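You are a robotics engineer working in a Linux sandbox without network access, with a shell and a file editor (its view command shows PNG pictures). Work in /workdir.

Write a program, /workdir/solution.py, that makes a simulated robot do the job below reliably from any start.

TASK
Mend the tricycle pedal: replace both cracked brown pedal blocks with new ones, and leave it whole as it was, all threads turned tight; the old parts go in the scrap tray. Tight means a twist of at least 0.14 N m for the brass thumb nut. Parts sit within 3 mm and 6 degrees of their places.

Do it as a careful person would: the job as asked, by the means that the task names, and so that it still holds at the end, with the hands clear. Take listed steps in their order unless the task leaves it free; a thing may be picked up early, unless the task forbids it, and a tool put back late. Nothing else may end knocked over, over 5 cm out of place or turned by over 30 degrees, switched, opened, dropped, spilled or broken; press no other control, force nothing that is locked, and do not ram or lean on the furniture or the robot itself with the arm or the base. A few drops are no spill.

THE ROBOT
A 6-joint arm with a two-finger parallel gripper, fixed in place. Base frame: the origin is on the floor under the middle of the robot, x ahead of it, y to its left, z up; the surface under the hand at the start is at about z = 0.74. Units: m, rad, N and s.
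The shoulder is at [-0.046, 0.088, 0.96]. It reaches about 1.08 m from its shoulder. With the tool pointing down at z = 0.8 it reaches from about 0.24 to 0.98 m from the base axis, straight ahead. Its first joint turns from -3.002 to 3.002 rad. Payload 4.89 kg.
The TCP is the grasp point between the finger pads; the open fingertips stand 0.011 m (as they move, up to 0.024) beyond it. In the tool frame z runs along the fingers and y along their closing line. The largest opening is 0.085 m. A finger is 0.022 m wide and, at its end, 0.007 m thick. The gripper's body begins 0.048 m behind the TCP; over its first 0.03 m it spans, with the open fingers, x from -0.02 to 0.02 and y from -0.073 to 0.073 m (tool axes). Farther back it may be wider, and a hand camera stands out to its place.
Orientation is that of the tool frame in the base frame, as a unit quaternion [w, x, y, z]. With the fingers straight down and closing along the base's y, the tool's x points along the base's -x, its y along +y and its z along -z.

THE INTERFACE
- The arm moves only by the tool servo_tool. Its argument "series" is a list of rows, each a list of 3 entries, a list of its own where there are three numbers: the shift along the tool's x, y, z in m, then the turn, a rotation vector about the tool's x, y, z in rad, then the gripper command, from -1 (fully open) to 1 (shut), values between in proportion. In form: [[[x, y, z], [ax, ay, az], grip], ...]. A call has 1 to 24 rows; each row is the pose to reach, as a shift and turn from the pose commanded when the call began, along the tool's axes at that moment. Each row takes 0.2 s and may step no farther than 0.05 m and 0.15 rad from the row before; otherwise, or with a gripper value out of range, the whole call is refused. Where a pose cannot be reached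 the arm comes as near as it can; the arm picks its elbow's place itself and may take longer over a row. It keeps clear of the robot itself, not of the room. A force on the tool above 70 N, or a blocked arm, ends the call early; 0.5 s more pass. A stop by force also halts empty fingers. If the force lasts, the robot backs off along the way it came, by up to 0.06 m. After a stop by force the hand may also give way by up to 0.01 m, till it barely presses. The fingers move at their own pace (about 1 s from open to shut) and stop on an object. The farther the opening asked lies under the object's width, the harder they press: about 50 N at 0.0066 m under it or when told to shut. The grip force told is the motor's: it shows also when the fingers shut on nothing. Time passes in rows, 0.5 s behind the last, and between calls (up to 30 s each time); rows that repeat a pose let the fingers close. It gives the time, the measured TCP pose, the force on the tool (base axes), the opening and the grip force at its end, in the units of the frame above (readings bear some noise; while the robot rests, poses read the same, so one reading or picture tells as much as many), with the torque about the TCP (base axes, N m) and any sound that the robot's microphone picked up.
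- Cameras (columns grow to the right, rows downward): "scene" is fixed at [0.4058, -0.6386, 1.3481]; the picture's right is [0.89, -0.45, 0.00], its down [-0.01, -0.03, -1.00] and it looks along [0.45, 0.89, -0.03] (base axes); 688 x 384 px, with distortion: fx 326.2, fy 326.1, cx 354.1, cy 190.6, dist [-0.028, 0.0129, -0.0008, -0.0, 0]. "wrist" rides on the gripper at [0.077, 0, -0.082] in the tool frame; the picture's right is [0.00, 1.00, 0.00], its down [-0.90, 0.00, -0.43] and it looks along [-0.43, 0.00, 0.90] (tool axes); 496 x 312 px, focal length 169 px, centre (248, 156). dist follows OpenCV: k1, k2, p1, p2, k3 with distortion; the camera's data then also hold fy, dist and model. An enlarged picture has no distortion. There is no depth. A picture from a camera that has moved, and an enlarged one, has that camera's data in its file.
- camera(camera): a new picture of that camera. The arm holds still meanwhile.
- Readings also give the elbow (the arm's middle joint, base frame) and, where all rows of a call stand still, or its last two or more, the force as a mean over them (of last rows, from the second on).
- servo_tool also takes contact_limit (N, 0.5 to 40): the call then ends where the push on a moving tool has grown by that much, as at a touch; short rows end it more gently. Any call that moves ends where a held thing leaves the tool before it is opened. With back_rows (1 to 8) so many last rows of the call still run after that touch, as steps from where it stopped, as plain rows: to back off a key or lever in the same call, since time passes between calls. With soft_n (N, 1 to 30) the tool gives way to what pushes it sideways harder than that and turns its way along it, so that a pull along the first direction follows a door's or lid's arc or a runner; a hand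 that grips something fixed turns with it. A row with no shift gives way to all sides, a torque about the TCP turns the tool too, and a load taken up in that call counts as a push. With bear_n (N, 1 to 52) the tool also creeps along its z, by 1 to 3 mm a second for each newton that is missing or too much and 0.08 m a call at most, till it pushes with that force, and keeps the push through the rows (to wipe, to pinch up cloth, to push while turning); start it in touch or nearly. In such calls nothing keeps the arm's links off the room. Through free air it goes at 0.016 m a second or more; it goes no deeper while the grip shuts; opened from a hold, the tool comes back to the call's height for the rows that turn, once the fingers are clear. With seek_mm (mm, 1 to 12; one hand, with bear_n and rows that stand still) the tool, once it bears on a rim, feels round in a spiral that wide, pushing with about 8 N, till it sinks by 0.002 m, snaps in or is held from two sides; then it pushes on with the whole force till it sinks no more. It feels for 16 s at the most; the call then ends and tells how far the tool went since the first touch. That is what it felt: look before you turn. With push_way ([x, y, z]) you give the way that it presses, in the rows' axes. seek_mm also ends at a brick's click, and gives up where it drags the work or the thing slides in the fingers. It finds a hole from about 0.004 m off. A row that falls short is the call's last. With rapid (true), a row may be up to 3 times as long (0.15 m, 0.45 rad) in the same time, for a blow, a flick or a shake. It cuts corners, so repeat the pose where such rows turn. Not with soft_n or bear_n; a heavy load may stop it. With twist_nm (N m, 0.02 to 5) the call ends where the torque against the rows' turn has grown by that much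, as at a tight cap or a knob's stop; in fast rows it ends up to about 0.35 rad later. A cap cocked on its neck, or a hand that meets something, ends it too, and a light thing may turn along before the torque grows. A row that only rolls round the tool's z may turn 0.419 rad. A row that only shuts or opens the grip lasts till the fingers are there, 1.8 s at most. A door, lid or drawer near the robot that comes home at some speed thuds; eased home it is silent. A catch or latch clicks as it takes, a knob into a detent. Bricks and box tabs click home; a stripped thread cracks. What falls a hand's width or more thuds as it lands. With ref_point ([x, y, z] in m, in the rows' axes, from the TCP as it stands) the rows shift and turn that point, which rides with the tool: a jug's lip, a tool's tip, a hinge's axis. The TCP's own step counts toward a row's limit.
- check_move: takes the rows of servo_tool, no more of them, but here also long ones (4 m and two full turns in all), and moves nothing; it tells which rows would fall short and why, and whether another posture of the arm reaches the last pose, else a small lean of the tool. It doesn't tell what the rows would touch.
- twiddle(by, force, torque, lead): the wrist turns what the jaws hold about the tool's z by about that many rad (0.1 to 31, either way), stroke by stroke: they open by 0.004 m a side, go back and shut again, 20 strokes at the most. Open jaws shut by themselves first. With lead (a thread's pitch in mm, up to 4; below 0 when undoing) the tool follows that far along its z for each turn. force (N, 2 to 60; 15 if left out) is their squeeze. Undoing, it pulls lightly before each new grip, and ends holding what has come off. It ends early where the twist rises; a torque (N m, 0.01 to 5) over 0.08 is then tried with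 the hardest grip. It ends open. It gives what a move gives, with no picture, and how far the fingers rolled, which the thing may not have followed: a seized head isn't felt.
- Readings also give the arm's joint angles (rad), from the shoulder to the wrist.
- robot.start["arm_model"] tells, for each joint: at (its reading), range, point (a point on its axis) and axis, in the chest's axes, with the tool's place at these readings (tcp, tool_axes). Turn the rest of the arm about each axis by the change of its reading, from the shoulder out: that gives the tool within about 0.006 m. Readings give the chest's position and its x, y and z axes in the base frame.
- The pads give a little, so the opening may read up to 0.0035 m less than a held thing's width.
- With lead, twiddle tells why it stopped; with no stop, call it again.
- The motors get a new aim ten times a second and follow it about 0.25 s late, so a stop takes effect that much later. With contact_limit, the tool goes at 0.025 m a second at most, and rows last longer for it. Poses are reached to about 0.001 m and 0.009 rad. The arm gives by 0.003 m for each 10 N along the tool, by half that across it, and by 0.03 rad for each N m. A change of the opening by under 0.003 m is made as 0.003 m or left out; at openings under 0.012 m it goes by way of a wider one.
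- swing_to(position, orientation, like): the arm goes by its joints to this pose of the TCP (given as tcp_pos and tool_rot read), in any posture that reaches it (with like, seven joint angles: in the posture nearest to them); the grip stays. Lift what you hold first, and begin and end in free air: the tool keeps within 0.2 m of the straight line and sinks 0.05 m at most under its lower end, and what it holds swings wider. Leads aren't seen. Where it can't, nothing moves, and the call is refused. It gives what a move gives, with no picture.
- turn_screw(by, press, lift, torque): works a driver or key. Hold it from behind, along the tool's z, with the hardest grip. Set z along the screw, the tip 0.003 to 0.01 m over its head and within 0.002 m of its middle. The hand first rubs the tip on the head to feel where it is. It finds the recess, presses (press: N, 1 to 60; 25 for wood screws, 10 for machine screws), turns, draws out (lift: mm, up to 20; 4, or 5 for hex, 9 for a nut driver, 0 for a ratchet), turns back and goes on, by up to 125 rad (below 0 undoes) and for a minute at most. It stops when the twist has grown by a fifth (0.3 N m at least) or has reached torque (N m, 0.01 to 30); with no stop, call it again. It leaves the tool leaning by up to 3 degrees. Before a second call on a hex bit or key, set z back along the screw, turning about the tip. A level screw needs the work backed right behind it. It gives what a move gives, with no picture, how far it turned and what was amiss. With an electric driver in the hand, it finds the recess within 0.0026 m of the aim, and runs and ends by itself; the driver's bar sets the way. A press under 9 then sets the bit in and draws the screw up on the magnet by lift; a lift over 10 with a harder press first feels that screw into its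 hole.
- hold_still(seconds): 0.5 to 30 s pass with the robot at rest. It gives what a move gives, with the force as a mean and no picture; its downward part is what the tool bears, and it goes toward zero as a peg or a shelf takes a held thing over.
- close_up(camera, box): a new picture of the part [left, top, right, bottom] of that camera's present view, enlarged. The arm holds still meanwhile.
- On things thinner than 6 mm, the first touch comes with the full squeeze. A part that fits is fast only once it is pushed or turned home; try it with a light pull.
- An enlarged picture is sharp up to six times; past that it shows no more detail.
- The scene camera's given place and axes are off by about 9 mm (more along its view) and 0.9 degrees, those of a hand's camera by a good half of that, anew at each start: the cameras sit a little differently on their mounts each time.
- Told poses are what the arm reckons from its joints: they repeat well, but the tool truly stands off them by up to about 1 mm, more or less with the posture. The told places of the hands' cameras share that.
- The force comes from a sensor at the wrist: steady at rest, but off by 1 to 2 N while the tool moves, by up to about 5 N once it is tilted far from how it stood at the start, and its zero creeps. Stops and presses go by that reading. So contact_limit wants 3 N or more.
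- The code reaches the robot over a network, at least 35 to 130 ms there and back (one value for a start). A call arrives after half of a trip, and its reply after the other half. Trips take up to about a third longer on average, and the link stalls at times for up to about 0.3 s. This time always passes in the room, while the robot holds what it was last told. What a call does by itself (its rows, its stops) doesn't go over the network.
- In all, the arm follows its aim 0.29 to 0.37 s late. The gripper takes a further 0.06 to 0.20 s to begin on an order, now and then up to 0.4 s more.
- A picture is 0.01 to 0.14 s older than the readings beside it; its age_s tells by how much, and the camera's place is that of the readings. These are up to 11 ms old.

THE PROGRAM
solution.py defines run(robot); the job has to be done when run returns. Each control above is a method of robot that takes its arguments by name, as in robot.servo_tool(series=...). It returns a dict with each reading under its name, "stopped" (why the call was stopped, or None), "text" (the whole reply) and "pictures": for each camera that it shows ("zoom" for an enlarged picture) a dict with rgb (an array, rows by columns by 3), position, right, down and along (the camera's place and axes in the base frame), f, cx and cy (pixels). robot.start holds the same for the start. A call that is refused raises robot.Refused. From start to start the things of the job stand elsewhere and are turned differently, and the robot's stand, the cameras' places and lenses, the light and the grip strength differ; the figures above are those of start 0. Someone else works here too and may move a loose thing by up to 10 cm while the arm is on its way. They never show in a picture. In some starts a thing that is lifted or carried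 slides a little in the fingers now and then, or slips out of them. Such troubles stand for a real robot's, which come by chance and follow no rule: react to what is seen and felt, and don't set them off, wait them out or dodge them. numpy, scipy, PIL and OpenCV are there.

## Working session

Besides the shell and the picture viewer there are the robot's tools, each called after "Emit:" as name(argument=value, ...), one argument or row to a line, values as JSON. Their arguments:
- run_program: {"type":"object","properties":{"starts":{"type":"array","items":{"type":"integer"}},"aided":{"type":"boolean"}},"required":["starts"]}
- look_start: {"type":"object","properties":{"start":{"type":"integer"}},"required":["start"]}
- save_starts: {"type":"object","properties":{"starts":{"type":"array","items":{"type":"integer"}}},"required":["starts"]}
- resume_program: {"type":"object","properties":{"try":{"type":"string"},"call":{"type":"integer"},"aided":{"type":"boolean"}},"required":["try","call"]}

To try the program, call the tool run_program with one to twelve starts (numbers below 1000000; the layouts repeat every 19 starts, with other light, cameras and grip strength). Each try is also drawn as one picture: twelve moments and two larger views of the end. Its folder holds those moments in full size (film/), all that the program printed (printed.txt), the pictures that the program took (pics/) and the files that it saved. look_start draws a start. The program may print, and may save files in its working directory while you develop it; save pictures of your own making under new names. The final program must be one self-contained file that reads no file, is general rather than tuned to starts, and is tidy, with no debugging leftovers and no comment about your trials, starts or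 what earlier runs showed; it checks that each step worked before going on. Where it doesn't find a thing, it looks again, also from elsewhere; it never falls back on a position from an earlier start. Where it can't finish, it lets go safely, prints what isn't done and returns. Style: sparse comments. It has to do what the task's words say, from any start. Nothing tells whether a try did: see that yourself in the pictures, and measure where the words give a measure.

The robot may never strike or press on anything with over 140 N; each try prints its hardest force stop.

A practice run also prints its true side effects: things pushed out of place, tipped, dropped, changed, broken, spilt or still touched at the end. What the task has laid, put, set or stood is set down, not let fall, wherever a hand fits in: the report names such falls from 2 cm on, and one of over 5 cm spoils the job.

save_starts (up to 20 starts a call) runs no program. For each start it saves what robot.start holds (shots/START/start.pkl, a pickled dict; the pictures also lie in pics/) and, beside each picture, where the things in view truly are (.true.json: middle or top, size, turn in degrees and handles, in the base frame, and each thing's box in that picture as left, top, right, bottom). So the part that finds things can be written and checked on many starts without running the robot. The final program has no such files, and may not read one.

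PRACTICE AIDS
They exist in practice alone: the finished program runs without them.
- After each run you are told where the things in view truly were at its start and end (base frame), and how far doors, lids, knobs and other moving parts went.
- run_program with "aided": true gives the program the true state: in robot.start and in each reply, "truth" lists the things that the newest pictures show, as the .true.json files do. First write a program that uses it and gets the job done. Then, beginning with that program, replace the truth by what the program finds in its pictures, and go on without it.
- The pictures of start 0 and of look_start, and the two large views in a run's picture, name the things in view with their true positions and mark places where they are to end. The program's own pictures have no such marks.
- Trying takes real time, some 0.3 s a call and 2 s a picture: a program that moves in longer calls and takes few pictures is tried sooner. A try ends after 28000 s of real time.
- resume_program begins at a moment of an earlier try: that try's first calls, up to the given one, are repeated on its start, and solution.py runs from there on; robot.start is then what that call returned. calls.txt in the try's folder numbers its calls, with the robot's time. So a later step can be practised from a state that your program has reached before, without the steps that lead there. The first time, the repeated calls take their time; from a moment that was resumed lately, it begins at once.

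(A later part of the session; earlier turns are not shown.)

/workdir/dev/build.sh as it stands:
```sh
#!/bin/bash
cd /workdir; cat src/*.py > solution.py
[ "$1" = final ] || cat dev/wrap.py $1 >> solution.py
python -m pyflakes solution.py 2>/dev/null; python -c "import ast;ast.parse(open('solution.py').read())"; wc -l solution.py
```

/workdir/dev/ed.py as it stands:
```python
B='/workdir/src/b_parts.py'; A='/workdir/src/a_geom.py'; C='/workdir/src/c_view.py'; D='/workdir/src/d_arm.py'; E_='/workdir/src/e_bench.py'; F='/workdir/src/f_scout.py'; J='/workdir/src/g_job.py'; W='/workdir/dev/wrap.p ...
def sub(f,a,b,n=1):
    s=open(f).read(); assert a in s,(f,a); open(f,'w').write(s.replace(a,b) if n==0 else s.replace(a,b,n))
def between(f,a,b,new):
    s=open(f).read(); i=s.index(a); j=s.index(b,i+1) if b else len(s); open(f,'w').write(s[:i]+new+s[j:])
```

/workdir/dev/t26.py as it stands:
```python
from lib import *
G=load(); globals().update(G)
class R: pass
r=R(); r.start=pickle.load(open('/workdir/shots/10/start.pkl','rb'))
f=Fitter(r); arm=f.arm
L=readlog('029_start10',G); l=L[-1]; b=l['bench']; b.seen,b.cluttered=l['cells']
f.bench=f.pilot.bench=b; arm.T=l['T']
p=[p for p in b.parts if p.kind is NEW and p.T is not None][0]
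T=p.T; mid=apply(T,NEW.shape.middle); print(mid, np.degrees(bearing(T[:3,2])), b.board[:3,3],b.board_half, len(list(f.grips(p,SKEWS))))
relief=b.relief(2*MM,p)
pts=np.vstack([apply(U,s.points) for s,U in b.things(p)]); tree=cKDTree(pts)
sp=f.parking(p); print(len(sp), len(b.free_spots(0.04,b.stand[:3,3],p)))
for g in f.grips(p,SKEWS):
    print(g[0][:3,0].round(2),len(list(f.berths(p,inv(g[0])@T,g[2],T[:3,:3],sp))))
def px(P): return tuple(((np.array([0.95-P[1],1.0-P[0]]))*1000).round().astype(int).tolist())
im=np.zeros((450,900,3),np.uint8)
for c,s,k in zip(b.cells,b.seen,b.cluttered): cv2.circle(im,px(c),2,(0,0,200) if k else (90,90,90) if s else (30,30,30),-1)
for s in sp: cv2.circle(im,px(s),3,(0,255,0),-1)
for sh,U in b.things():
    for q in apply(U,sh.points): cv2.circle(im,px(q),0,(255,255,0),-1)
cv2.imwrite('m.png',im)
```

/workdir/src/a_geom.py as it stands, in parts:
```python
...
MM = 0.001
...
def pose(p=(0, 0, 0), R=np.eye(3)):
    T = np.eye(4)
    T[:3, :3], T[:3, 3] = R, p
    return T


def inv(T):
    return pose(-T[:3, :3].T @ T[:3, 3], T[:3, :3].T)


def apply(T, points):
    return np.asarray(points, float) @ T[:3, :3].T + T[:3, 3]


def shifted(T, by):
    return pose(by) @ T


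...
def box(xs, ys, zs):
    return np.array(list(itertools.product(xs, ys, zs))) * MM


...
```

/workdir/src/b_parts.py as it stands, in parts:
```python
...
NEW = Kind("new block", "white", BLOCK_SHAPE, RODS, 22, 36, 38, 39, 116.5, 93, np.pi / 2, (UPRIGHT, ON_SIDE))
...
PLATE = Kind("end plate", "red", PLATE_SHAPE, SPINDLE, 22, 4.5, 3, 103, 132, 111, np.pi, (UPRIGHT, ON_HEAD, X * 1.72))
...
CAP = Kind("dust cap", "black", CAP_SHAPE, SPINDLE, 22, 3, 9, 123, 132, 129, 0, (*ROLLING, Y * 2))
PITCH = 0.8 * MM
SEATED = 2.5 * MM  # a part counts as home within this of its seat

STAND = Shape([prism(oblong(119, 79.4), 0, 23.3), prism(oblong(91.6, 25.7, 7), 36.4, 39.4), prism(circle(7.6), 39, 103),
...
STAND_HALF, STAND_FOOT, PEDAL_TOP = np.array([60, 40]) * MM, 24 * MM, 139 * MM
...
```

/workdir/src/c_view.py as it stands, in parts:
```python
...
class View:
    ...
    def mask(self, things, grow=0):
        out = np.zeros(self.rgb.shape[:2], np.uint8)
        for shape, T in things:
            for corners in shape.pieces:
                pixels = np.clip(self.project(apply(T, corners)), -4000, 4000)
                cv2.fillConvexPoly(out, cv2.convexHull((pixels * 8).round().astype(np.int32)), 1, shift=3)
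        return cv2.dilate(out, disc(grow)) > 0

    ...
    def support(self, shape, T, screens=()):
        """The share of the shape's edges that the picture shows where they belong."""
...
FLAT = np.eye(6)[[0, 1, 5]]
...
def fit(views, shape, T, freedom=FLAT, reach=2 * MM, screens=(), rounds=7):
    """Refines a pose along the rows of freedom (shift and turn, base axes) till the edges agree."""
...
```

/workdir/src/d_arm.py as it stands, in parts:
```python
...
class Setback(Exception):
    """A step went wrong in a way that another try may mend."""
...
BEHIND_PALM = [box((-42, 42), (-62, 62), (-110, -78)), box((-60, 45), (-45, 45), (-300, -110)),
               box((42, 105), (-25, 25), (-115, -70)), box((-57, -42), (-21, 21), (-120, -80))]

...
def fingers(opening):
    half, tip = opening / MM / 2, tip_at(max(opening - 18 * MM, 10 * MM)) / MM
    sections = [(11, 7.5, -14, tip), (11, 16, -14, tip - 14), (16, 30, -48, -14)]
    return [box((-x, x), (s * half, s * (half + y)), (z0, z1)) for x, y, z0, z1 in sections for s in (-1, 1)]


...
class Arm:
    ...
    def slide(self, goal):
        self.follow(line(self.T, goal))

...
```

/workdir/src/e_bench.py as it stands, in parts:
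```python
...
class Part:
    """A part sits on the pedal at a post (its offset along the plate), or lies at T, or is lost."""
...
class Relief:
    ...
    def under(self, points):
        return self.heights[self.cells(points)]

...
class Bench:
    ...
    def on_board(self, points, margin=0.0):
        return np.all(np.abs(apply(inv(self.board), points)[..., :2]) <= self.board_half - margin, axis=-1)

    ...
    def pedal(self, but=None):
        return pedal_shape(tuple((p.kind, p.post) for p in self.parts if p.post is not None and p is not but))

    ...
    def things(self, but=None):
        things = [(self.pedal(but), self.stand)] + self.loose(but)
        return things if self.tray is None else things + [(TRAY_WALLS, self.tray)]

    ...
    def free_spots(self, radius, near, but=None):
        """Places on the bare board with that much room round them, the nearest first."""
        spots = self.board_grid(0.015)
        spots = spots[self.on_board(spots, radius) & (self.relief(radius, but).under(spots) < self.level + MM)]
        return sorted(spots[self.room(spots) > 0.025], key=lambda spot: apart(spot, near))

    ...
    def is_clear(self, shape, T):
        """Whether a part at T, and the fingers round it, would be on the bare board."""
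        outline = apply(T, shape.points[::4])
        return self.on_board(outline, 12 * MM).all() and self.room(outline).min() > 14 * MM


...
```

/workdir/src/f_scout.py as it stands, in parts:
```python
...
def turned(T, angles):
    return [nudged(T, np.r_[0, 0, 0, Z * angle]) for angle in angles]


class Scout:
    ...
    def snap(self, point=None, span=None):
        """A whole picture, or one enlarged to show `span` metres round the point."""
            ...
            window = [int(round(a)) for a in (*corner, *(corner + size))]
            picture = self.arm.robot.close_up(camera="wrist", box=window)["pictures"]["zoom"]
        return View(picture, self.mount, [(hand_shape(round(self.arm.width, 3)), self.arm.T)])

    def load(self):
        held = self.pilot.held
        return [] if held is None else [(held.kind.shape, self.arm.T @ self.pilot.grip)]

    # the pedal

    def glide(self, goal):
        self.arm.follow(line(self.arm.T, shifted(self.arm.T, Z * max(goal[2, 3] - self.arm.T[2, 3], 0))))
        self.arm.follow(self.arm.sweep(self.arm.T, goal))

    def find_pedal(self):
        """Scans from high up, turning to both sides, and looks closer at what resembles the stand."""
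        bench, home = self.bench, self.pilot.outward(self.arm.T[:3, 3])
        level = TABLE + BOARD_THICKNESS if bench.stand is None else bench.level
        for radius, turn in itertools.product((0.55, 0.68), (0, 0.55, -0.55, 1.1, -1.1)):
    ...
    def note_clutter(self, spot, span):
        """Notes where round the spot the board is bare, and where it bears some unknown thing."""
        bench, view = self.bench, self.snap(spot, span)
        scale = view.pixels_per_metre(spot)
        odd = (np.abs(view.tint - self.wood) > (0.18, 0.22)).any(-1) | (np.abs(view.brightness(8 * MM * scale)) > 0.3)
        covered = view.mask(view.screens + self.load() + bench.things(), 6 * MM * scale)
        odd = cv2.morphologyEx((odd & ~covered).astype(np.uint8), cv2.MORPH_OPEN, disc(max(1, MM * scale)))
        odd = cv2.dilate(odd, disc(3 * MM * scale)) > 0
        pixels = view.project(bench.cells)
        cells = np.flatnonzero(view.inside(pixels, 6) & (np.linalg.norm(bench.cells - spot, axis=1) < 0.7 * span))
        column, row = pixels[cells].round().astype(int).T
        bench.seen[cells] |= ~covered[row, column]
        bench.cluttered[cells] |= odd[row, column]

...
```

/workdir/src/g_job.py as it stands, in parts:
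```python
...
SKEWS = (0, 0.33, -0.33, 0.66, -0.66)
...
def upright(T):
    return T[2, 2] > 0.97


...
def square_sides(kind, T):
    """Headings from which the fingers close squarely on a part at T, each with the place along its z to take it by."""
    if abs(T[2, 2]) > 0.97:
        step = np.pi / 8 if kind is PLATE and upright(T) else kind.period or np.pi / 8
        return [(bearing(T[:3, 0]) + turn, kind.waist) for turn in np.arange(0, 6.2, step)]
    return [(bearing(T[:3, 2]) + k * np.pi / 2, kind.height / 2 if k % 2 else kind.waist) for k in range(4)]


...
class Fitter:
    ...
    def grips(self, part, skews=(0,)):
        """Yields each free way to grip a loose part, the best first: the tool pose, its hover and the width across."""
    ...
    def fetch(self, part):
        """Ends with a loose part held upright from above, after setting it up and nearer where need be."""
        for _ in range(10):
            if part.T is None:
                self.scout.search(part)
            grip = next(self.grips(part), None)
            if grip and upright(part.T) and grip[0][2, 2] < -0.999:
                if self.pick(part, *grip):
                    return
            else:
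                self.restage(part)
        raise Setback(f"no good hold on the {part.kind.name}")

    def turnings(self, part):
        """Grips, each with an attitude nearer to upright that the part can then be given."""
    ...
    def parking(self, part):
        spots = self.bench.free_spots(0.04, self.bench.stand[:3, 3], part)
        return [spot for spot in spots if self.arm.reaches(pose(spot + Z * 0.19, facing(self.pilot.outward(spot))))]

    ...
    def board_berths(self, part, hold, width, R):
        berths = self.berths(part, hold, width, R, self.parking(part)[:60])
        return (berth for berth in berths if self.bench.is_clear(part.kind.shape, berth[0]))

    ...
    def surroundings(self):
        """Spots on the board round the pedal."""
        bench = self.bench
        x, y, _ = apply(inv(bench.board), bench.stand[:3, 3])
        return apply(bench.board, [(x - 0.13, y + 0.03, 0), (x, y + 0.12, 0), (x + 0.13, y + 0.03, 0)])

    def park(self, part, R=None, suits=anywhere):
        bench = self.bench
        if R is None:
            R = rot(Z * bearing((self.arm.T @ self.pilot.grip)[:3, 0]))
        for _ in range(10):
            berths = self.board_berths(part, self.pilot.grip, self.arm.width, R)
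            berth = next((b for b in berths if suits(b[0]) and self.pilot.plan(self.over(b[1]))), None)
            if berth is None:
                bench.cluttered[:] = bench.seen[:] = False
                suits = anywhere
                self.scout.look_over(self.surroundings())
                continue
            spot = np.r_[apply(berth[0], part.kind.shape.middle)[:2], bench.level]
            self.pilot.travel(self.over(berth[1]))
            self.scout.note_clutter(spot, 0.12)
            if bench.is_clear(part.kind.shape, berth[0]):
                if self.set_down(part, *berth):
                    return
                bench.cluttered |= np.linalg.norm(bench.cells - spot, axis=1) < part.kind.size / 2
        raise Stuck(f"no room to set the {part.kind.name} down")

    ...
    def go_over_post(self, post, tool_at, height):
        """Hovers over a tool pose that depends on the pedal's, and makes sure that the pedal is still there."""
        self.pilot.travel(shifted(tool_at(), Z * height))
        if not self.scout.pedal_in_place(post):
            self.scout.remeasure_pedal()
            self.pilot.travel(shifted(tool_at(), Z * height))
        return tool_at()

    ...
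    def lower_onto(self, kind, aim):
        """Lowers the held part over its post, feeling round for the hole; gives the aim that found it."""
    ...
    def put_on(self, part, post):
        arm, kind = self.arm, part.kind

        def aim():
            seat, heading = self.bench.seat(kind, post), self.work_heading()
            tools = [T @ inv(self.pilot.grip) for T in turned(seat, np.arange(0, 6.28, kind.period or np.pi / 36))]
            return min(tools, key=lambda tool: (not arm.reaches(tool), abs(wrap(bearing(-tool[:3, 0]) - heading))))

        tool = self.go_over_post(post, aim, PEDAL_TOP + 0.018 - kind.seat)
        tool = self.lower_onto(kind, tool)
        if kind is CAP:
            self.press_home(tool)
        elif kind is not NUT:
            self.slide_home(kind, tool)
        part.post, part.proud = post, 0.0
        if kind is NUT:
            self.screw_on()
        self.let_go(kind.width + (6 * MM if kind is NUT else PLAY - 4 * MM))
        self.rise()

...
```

View /workdir/dev/m.png

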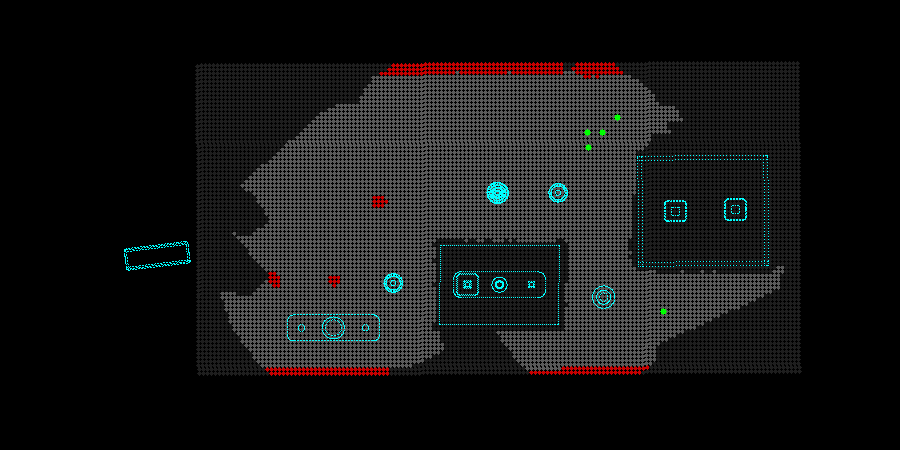

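```bash
cd /workdir/dev; cat > p14.py <<'E'
from ed import *
sub(E_,"spots = spots[self.on_board(spots, radius) & (","spots = spots[self.on_board(spots, 0.024) & (")
sub(J,"spots = self.bench.free_spots(0.04,","spots = self.bench.free_spots(0.036,")
sub(J,"""        return apply(bench.board, [(x - 0.13, y + 0.03, 0), (x, y + 0.12, 0), (x + 0.13, y + 0.03, 0)])""",
"""        offsets = [(-0.21, -0.02), (-0.12, 0.04), (0, 0.12), (0.12, 0.04), (0.21, -0.02)]
        return apply(bench.board, [(x + along, y + across, 0) for along, across in offsets])""")
sub(J,'''        """Spots on the board round the pedal."""''','''        """Spots on the board round the pedal, from one end to the other."""''')
sub(J,"""        step = np.pi / 8 if kind is PLATE and upright(T) else kind.period or np.pi / 8
""","""        step = HUB_FLATS if kind is PLATE and upright(T) else kind.period or np.pi / 8
""")
sub(B,"PITCH = 0.8 * MM\n","PITCH = 0.8 * MM\nHUB_FLATS = np.pi / 5  # from one flat of the plate's hub to the next\n")
sub(D,"""               box((42, 105), (-25, 25), (-115, -70)), box((-57, -42), (-21, 21), (-120, -80))]""",
"""               box((42, 96), (-24, 24), (-115, -70)), box((96, 105), (-24, 24), (-115, -82)),
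               box((-57, -42), (-21, 21), (-120, -80))]""")
sub(F,"""    # the pedal

""",'''    def sight_plate(self):
        """Measures how the plate has turned about its hub in the fingers."""
        shape, T = self.load()[0]
        view = self.snap(T[:3, 3], 0.11)
        fits = [fit([view], shape, guess, FLAT, 2 * MM) for guess in turned(T, np.arange(-4, 5) * 0.08)]
        best = max(fits, key=lambda found: view.support(shape, found))
        if view.support(shape, best) < self.SURE:
            raise Setback("the end plate sits badly in the fingers")
        self.pilot.grip = inv(self.arm.T) @ pose(T[:3, 3], best[:3, :3])

    # the pedal

''')
sub(F,"""        covered = view.mask(view.screens + self.load() + bench.things(), 6 * MM * scale)
""","""        covered = view.mask(view.screens + bench.things(), 6 * MM * scale) | view.mask(self.load(), 15 * MM * scale)
""")
sub(J,"""        tool = self.go_over_post(post, aim, PEDAL_TOP + 0.018 - kind.seat)
        tool = self.lower_onto(kind, tool)
""","""        height = PEDAL_TOP + 0.018 - kind.seat
        self.go_over_post(post, aim, height)
        if kind is PLATE:
            self.scout.sight_plate()
            arm.slide(shifted(aim(), Z * height))
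        tool = self.lower_onto(kind, aim())
""")
sub(J,"""        for _ in range(10):
            berths = self.board_berths(""","""        for attempt in range(10):
            berths = self.board_berths(""")
sub(J,"""            if bench.is_clear(part.kind.shape, berth[0]):
                if self.set_down""","""            if attempt > 5 or bench.is_clear(part.kind.shape, berth[0]):
                if self.set_down""")
E
python p14.py; sed -i '/^sp=f.parking/,$d' t26.py; cat >> t26.py <<'E'
import time
b.seen[:]=b.relief(6*MM).under(b.cells)<b.level+MM
sp=f.parking(p); print(len(sp))
def n(T):
    t=Part(NEW); t.T=T; return len(f.turnings(t))
for g in f.grips(p,SKEWS):
    t0=time.time(); B=list(f.board_berths(p,inv(g[0])@T,g[2],T[:3,:3]))
    print(g[0][:3,2].round(2),g[0][:3,0].round(2),len(B),[n(x[0]) for x in B[:30]],time.time()-t0)
E
python t26.py
```

```text
[0.7447 0.7933 0.7517] 96.86399468893096 [0.7822 0.4503 0.7499] [0.3019 0.1543] 5
51
[ 0.64  0.31 -0.7 ] [-0.63 -0.31 -0.71] 57 [2, 8, 2, 1, 4, 1, 1, 2, 8, 9, 4, 2, 7, 4, 2, 1, 3, 8, 9, 4, 2, 8, 4, 4, 1, 4, 8, 9, 4, 3] 3.1156930923461914
[ 0.64  0.31 -0.7 ] [0.63 0.31 0.71] 37 [8, 9, 8, 1, 1, 4, 7, 9, 8, 1, 2, 4, 8, 9, 8, 1, 4, 4, 8, 9, 8, 1, 6, 4, 8, 9, 8, 1, 4, 2] 3.008751153945923
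[ 0.72  0.35 -0.61] [0.55 0.26 0.8 ] 29 [8, 9, 8, 1, 4, 7, 9, 8, 2, 4, 8, 9, 8, 4, 4, 8, 9, 8, 6, 4, 8, 9, 8, 4, 2, 8, 9, 8, 2] 3.050708532333374
[ 0.43  0.43 -0.8 ] [-0.57 -0.56 -0.61] 50 [2, 8, 2, 1, 1, 2, 1, 3, 8, 4, 9, 1, 1, 4, 2, 3, 8, 4, 2, 1, 4, 2, 4, 8, 5, 3, 1, 4, 3, 5] 3.1916556358337402
[ 0.51  0.5  -0.7 ] [-0.5  -0.49 -0.71] 50 [2, 8, 2, 1, 1, 2, 1, 3, 8, 4, 1, 1, 4, 2, 3, 8, 4, 2, 1, 4, 2, 4, 8, 5, 3, 1, 4, 3, 5, 8] 3.0709569454193115
```

```bash
cd /workdir; dev/build.sh
```

```text
1880 solution.py
```

Emit:
run_program(
  starts=[10,29,48,31,34,23,24,33],
  aided=true,
)

```text
start 10: the program ran to its end; ended at 1442 s after 882 calls; force stops 0; side effects: none; picture: runs/030_start10/film.png
truly, at the start (base frame, m): new white pedal block middle [0.744, 0.793, 0.751], turned -173.0 degrees; new white pedal block middle [0.785, 0.705, 0.781], turned 123.0 degrees; red end plate middle [0.715, 0.45, 0.858], turned -90.0 degrees; brass thumb nut middle [0.715, 0.418, 0.865], turned -90.0 degrees; black dust cap middle [0.715, 0.45, 0.88], turned -90.0 degrees; cracked brown pedal block middle [0.715, 0.482, 0.82], turned -90.0 degrees; cracked brown pedal block middle [0.715, 0.418, 0.82], turned -90.0 degrees; scrap tray top [0.79, 0.245, 0.753], turned -90.0 degrees
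truly, at the end (base frame, m): new white pedal block middle [0.716, 0.484, 0.82], turned 179.0 degrees; new white pedal block middle [0.715, 0.419, 0.82], turned 179.0 degrees; red end plate middle [0.715, 0.451, 0.858], turned -91.0 degrees; nylon spindle bush middle [0.715, 0.452, 0.863], turned 30.0 degrees; brass thumb nut middle [0.715, 0.42, 0.865], turned 92.0 degrees; black dust cap middle [0.715, 0.452, 0.88], turned -77.0 degrees; cracked brown pedal block middle [0.791, 0.216, 0.785], turned -90.0 degrees; cracked brown pedal block middle [0.79, 0.275, 0.785], turned -90.0 degrees; scrap tray top [0.79, 0.246, 0.753], turned -90.0 degrees; scrap tray middle [0.79, 0.246, 0.763], turned -90.0 degrees; pedal stand middle [0.715, 0.452, 0.815], turned -91.0 degrees; pedal board middle [0.78, 0.451, 0.749], turned -90.0 degrees; pedal leaflet middle [1.042, 0.459, 0.873], turned -89.0 degrees; yellow duster middle [0.768, -0.124, 0.76], its own corners [[0.825, -0.093, 0.741], [0.864, -0.17, 0.741], [0.772, -0.098, 0.787], [0.71, -0.05, 0.741]], 21% lying open
The pedal is mended.
[ 882 1442.0] cpu 45 pictures 101

start 29: the program ran to its end; ended at 1475 s after 897 calls; force stops 0; side effects: none; picture: runs/030_start29/film.png
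truly, at the start (base frame, m): new white pedal block middle [0.744, 0.793, 0.751], turned -173.0 degrees; new white pedal block middle [0.785, 0.705, 0.781], turned 123.0 degrees; red end plate middle [0.715, 0.45, 0.858], turned -90.0 degrees; nylon spindle bush middle [0.715, 0.45, 0.863], turned -90.0 degrees; brass thumb nut middle [0.715, 0.482, 0.865], turned -90.0 degrees; brass thumb nut middle [0.715, 0.418, 0.865], turned -90.0 degrees; black dust cap middle [0.715, 0.45, 0.88], turned -90.0 degrees; cracked brown pedal block middle [0.715, 0.482, 0.82], turned -90.0 degrees; cracked brown pedal block middle [0.715, 0.418, 0.82], turned -90.0 degrees; scrap tray top [0.79, 0.245, 0.753], turned -90.0 degrees
truly, at the end (base frame, m): new white pedal block middle [0.716, 0.482, 0.82], turned -90.0 degrees; new white pedal block middle [0.716, 0.418, 0.82], turned 179.0 degrees; red end plate middle [0.717, 0.45, 0.858], turned -90.0 degrees; nylon spindle bush middle [0.716, 0.45, 0.863], turned -85.0 degrees; brass thumb nut middle [0.716, 0.482, 0.865], turned -136.0 degrees; brass thumb nut middle [0.716, 0.418, 0.865], turned 170.0 degrees; black dust cap middle [0.716, 0.45, 0.88], turned -72.0 degrees; cracked brown pedal block middle [0.791, 0.215, 0.785], turned -90.0 degrees; cracked brown pedal block middle [0.79, 0.275, 0.785], turned -90.0 degrees; scrap tray top [0.79, 0.245, 0.753], turned -90.0 degrees; scrap tray middle [0.79, 0.245, 0.763], turned -90.0 degrees; pedal stand middle [0.716, 0.45, 0.815], turned -90.0 degrees; pedal board middle [0.78, 0.45, 0.749], turned -90.0 degrees; pedal leaflet middle [1.042, 0.459, 0.873], turned -89.0 degrees; yellow duster middle [0.768, -0.124, 0.76], its own corners [[0.825, -0.093, 0.741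], [0.864, -0.17, 0.741], [0.772, -0.098, 0.787], [0.71, -0.05, 0.741]], 21% lying open
The pedal is mended.
[ 897 1475.4] cpu 46 pictures 107

start 48: the program ran to its end; ended at 1312 s after 830 calls; force stops 0; side effects: none; picture: runs/030_start48/film.png
truly, at the start (base frame, m): new white pedal block middle [0.744, 0.793, 0.751], turned -173.0 degrees; new white pedal block middle [0.785, 0.705, 0.781], turned 123.0 degrees; red end plate middle [0.715, 0.45, 0.858], turned -90.0 degrees; brass thumb nut middle [0.715, 0.482, 0.865], turned -90.0 degrees; brass thumb nut middle [0.715, 0.418, 0.865], turned -90.0 degrees; black dust cap middle [0.715, 0.45, 0.88], turned -90.0 degrees; cracked brown pedal block middle [0.715, 0.482, 0.82], turned -90.0 degrees; cracked brown pedal block middle [0.715, 0.418, 0.82], turned -90.0 degrees; scrap tray top [0.79, 0.245, 0.753], turned -90.0 degrees
truly, at the end (base frame, m): new white pedal block middle [0.715, 0.482, 0.82], turned -90.0 degrees; new white pedal block middle [0.715, 0.418, 0.82], turned -180.0 degrees; red end plate middle [0.715, 0.449, 0.858], turned -90.0 degrees; nylon spindle bush middle [0.715, 0.45, 0.863], turned -20.0 degrees; brass thumb nut middle [0.715, 0.418, 0.865], turned 132.0 degrees; brass thumb nut middle [0.715, 0.482, 0.865], turned -94.0 degrees; black dust cap middle [0.715, 0.45, 0.88], turned -68.0 degrees; cracked brown pedal block middle [0.789, 0.216, 0.785], turned -90.0 degrees; cracked brown pedal block middle [0.79, 0.274, 0.785], turned -90.0 degrees; scrap tray top [0.79, 0.245, 0.753], turned -90.0 degrees; scrap tray middle [0.79, 0.245, 0.763], turned -90.0 degrees; pedal stand middle [0.715, 0.45, 0.815], turned -90.0 degrees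; pedal board middle [0.78, 0.45, 0.749], turned -90.0 degrees; pedal leaflet middle [1.042, 0.459, 0.873], turned -89.0 degrees; yellow duster middle [0.768, -0.124, 0.76], its own corners [[0.825, -0.093, 0.741], [0.864, -0.17, 0.741], [0.772, -0.098, 0.787], [0.71, -0.05, 0.741]], 21% lying open
The pedal is mended.
[ 830 1311.7] cpu 43 pictures 98

start 31: the program ran to its end; ended at 1378 s after 881 calls; force stops 0; side effects: none; picture: runs/030_start31/film.png
truly, at the start (base frame, m): new white pedal block middle [0.13, 0.725, 0.781], turned -108.0 degrees; new white pedal block middle [0.088, 0.877, 0.781], turned 32.0 degrees; red end plate middle [0.223, 0.647, 0.858], turned -45.0 degrees; brass thumb nut middle [0.2, 0.67, 0.865], turned -45.0 degrees; brass thumb nut middle [0.245, 0.624, 0.865], turned -45.0 degrees; black dust cap middle [0.223, 0.647, 0.88], turned -45.0 degrees; cracked brown pedal block middle [0.2, 0.67, 0.82], turned -45.0 degrees; cracked brown pedal block middle [0.245, 0.624, 0.82], turned -45.0 degrees; scrap tray top [0.421, 0.555, 0.753], turned -45.0 degrees
truly, at the end (base frame, m): new white pedal block middle [0.245, 0.625, 0.82], turned -45.0 degrees; new white pedal block middle [0.2, 0.67, 0.82], turned 45.0 degrees; red end plate middle [0.223, 0.647, 0.858], turned -45.0 degrees; nylon spindle bush middle [0.223, 0.647, 0.863], turned 67.0 degrees; brass thumb nut middle [0.2, 0.67, 0.865], turned -143.0 degrees; brass thumb nut middle [0.245, 0.625, 0.865], turned 102.0 degrees; black dust cap middle [0.223, 0.648, 0.88], turned -32.0 degrees; cracked brown pedal block middle [0.443, 0.534, 0.785], turned -45.0 degrees; cracked brown pedal block middle [0.4, 0.577, 0.785], turned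 -45.0 degrees; scrap tray top [0.421, 0.555, 0.753], turned -45.0 degrees; scrap tray middle [0.421, 0.555, 0.763], turned -45.0 degrees; pedal stand middle [0.223, 0.648, 0.815], turned -45.0 degrees; pedal board middle [0.269, 0.693, 0.749], turned -45.0 degrees; pedal leaflet middle [0.462, 0.877, 0.873], turned -45.0 degrees; yellow duster middle [0.666, 0.279, 0.76], its own corners [[0.684, 0.341, 0.741], [0.767, 0.314, 0.741], [0.651, 0.299, 0.787], [0.573, 0.29, 0.741]], 21% lying open
Trying again: nothing between the fingers
Trying again: nothing between the fingers
The pedal is mended.
[ 881 1378.1] cpu 50 pictures 102

start 34: the program ran to its end; ended at 1237 s after 802 calls; force stops 0; side effects: none; picture: runs/030_start34/film.png
truly, at the start (base frame, m): new white pedal block middle [0.081, 0.776, 0.781], turned 102.0 degrees; new white pedal block middle [0.022, 0.777, 0.781], turned -113.0 degrees; red end plate middle [0.187, 0.682, 0.858], turned -45.0 degrees; nylon spindle bush middle [0.187, 0.682, 0.863], turned -45.0 degrees; brass thumb nut middle [0.165, 0.705, 0.865], turned -45.0 degrees; brass thumb nut middle [0.21, 0.66, 0.865], turned -45.0 degrees; black dust cap middle [0.187, 0.682, 0.88], turned -45.0 degrees; cracked brown pedal block middle [0.165, 0.705, 0.82], turned -45.0 degrees; cracked brown pedal block middle [0.21, 0.66, 0.82], turned -45.0 degrees; scrap tray top [0.385, 0.59, 0.753], turned -45.0 degrees; scrap tray middle [0.385, 0.59, 0.763], turned -45.0 degrees
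truly, at the end (base frame, m): new white pedal block middle [0.209, 0.66, 0.82], turned 135.0 degrees; new white pedal block middle [0.164, 0.705, 0.82], turned -45.0 degrees; red end plate middle [0.187, 0.682, 0.858], turned -45.0 degrees; nylon spindle bush middle [0.187, 0.683, 0.863], turned 71.0 degrees; brass thumb nut middle [0.209, 0.66, 0.865], turned -175.0 degrees; black dust cap middle [0.187, 0.682, 0.88], turned -46.0 degrees; cracked brown pedal block middle [0.405, 0.569, 0.785], turned -45.0 degrees; cracked brown pedal block middle [0.363, 0.612, 0.785], turned -45.0 degrees; scrap tray top [0.385, 0.59, 0.753], turned -45.0 degrees; scrap tray middle [0.385, 0.59, 0.763], turned -45.0 degrees; pedal stand middle [0.187, 0.682, 0.815], turned -45.0 degrees; pedal board middle [0.233, 0.728, 0.749], turned -45.0 degrees; pedal leaflet middle [0.407, 0.933, 0.873], turned -46.0 degrees; yellow duster middle [0.631, 0.314, 0.76], its own corners [[0.649, 0.377, 0.741], [0.731, 0.35, 0.741], [0.615, 0.335, 0.787], [0.538, 0.325, 0.741]], 21% lying open
Trying again: nothing between the fingers
Trying again: nothing between the fingers
The pedal is mended.
[ 802 1237.1] cpu 39 pictures 88

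start 23: the program ran to its end; ended at 1127 s after 695 calls; force stops 0; side effects: none; picture: runs/030_start23/film.png
truly, at the start (base frame, m): new white pedal block middle [0.69, 0.582, 0.781], turned 125.0 degrees; new white pedal block middle [0.639, 0.477, 0.781], turned -11.0 degrees; red end plate middle [0.615, 0.35, 0.858], turned -90.0 degrees; brass thumb nut middle [0.615, 0.382, 0.865], turned -90.0 degrees; brass thumb nut middle [0.615, 0.318, 0.865], turned -90.0 degrees; black dust cap middle [0.615, 0.35, 0.88], turned -90.0 degrees; cracked brown pedal block middle [0.615, 0.382, 0.82], turned -90.0 degrees; cracked brown pedal block middle [0.615, 0.318, 0.82], turned -90.0 degrees; scrap tray top [0.69, 0.145, 0.753], turned -90.0 degrees; pedal stand middle [0.615, 0.35, 0.815], turned -90.0 degrees
truly, at the end (base frame, m): new white pedal block middle [0.615, 0.383, 0.82], turned 179.0 degrees; new white pedal block middle [0.615, 0.318, 0.82], turned -1.0 degrees; red end plate middle [0.615, 0.35, 0.858], turned -90.0 degrees; nylon spindle bush middle [0.615, 0.35, 0.863], turned 22.0 degrees; brass thumb nut middle [0.615, 0.382, 0.865], turned 121.0 degrees; brass thumb nut middle [0.615, 0.318, 0.865], turned 133.0 degrees; black dust cap middle [0.615, 0.35, 0.88], turned -78.0 degrees; cracked brown pedal block middle [0.69, 0.115, 0.785], turned -90.0 degrees; cracked brown pedal block middle [0.69, 0.175, 0.785], turned -90.0 degrees; scrap tray top [0.69, 0.145, 0.753], turned -90.0 degrees; scrap tray middle [0.69, 0.145, 0.763], turned -90.0 degrees; pedal stand middle [0.615, 0.35, 0.815], turned -90.0 degrees; pedal board middle [0.68, 0.35, 0.749], turned -90.0 degrees; yellow duster middle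 [0.668, -0.224, 0.76], its own corners [[0.725, -0.193, 0.741], [0.764, -0.27, 0.741], [0.672, -0.198, 0.787], [0.61, -0.15, 0.741]], 21% lying open; pedal leaflet middle [0.948, 0.423, 0.873], turned -89.0 degrees
The pedal is mended.
[ 695 1127.4] cpu 29 pictures 78

start 24: the program ran to its end; ended at 1273 s after 770 calls; force stops 0; side effects: none; picture: runs/030_start24/film.png
truly, at the start (base frame, m): new white pedal block middle [-0.025, 0.95, 0.781], turned 11.0 degrees; new white pedal block middle [-0.025, 0.795, 0.781], turned 68.0 degrees; red end plate middle [0.152, 0.718, 0.858], turned -45.0 degrees; nylon spindle bush middle [0.152, 0.718, 0.863], turned -45.0 degrees; brass thumb nut middle [0.129, 0.74, 0.865], turned -45.0 degrees; brass thumb nut middle [0.175, 0.695, 0.865], turned -45.0 degrees; black dust cap middle [0.152, 0.718, 0.88], turned -45.0 degrees; cracked brown pedal block middle [0.129, 0.74, 0.82], turned -45.0 degrees; cracked brown pedal block middle [0.175, 0.695, 0.82], turned -45.0 degrees; scrap tray top [0.35, 0.626, 0.753], turned -45.0 degrees; pedal stand middle [0.152, 0.718, 0.815], turned -45.0 degrees; scrap tray middle [0.35, 0.626, 0.763], turned -45.0 degrees; pedal board middle [0.198, 0.764, 0.749], turned -45.0 degrees
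truly, at the end (base frame, m): new white pedal block middle [0.129, 0.741, 0.82], turned 45.0 degrees; new white pedal block middle [0.175, 0.695, 0.82], turned 134.0 degrees; red end plate middle [0.152, 0.718, 0.858], turned -45.0 degrees; nylon spindle bush middle [0.153, 0.718, 0.863], turned 69.0 degrees; brass thumb nut middle [0.13, 0.74, 0.865], turned -6.0 degrees; brass thumb nut middle [0.175, 0.695, 0.865], turned -91.0 degrees; black dust cap middle [0.152, 0.718, 0.88], turned -29.0 degrees; cracked brown pedal block middle [0.372, 0.604, 0.785], turned -45.0 degrees; cracked brown pedal block middle [0.329, 0.647, 0.785], turned -45.0 degrees; scrap tray top [0.35, 0.626, 0.753], turned -45.0 degrees; scrap tray middle [0.35, 0.626, 0.763], turned -45.0 degrees; pedal stand middle [0.152, 0.718, 0.815], turned -45.0 degrees; pedal board middle [0.198, 0.764, 0.749], turned -45.0 degrees; pedal leaflet middle [0.386, 0.95, 0.873], turned -46.0 degrees; yellow duster middle [0.595, 0.349, 0.76], its own corners [[0.614, 0.412, 0.741], [0.696, 0.385, 0.741], [0.58, 0.37, 0.787], [0.502, 0.361, 0.741]], 21% lying open
The pedal is mended.
[ 770 1272.8] cpu 35 pictures 85

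start 33: the program ran to its end; ended at 1394 s after 868 calls; force stops 0; side effects: none; picture: runs/030_start33/film.png
truly, at the start (base frame, m): new white pedal block middle [0.031, 0.923, 0.781], turned -71.0 degrees; new white pedal block middle [-0.037, 0.729, 0.751], turned -77.0 degrees; red end plate middle [0.187, 0.682, 0.858], turned -45.0 degrees; nylon spindle bush middle [0.187, 0.682, 0.863], turned -45.0 degrees; brass thumb nut middle [0.165, 0.705, 0.865], turned -45.0 degrees; brass thumb nut middle [0.21, 0.66, 0.865], turned -45.0 degrees; black dust cap middle [0.187, 0.682, 0.88], turned -45.0 degrees; cracked brown pedal block middle [0.165, 0.705, 0.82], turned -45.0 degrees; cracked brown pedal block middle [0.21, 0.66, 0.82], turned -45.0 degrees; scrap tray top [0.385, 0.59, 0.753], turned -45.0 degrees; scrap tray middle [0.385, 0.59, 0.763], turned -45.0 degrees; pedal stand middle [0.187, 0.682, 0.815], turned -45.0 degrees
truly, at the end (base frame, m): new white pedal block middle [0.211, 0.66, 0.82], turned 134.0 degrees; red end plate middle [0.189, 0.684, 0.858], turned -45.0 degrees; nylon spindle bush middle [0.189, 0.684, 0.863], turned 62.0 degrees; brass thumb nut middle [0.166, 0.706, 0.865], turned 137.0 degrees; brass thumb nut middle [0.211, 0.661, 0.865], turned -42.0 degrees; black dust cap middle [0.188, 0.683, 0.88], turned -52.0 degrees; cracked brown pedal block middle [0.407, 0.571, 0.785], turned -45.0 degrees; cracked brown pedal block middle [0.365, 0.613, 0.785], turned -46.0 degrees; scrap tray top [0.386, 0.591, 0.753], turned -45.0 degrees; scrap tray middle [0.386, 0.591, 0.763], turned -45.0 degrees; pedal stand middle [0.188, 0.683, 0.815], turned -45.0 degrees; pedal board middle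 [0.234, 0.729, 0.749], turned -45.0 degrees; pedal leaflet middle [0.413, 0.922, 0.873], turned -45.0 degrees; yellow duster middle [0.631, 0.314, 0.76], its own corners [[0.649, 0.377, 0.741], [0.731, 0.35, 0.741], [0.615, 0.335, 0.787], [0.538, 0.325, 0.741]], 21% lying open
The pedal is mended.
[ 868 1394.4] cpu 44 pictures 99
```

```bash
cd /workdir && cp -r src src_bak_030 && wc -l src/*.py && ls runs | tail -20 && cat dev/build.sh
```

```text
  154 src/a_geom.py
   76 src/b_parts.py
  210 src/c_view.py
  206 src/d_arm.py
  231 src/e_bench.py
  389 src/f_scout.py
  528 src/g_job.py
 1794 total
028_start2
028_start3
028_start6
028_start8
029_start10
029_start19
029_start20
029_start21
029_start22
029_start31
029_start32
029_start34
030_start10
030_start23
030_start24
030_start29
030_start31
030_start33
030_start34
030_start48
#!/bin/bash
cd /workdir; cat src/*.py > solution.py
[ "$1" = final ] || cat dev/wrap.py $1 >> solution.py
python -m pyflakes solution.py 2>/dev/null; python -c "import ast;ast.parse(open('solution.py').read())"; wc -l solution.py
```

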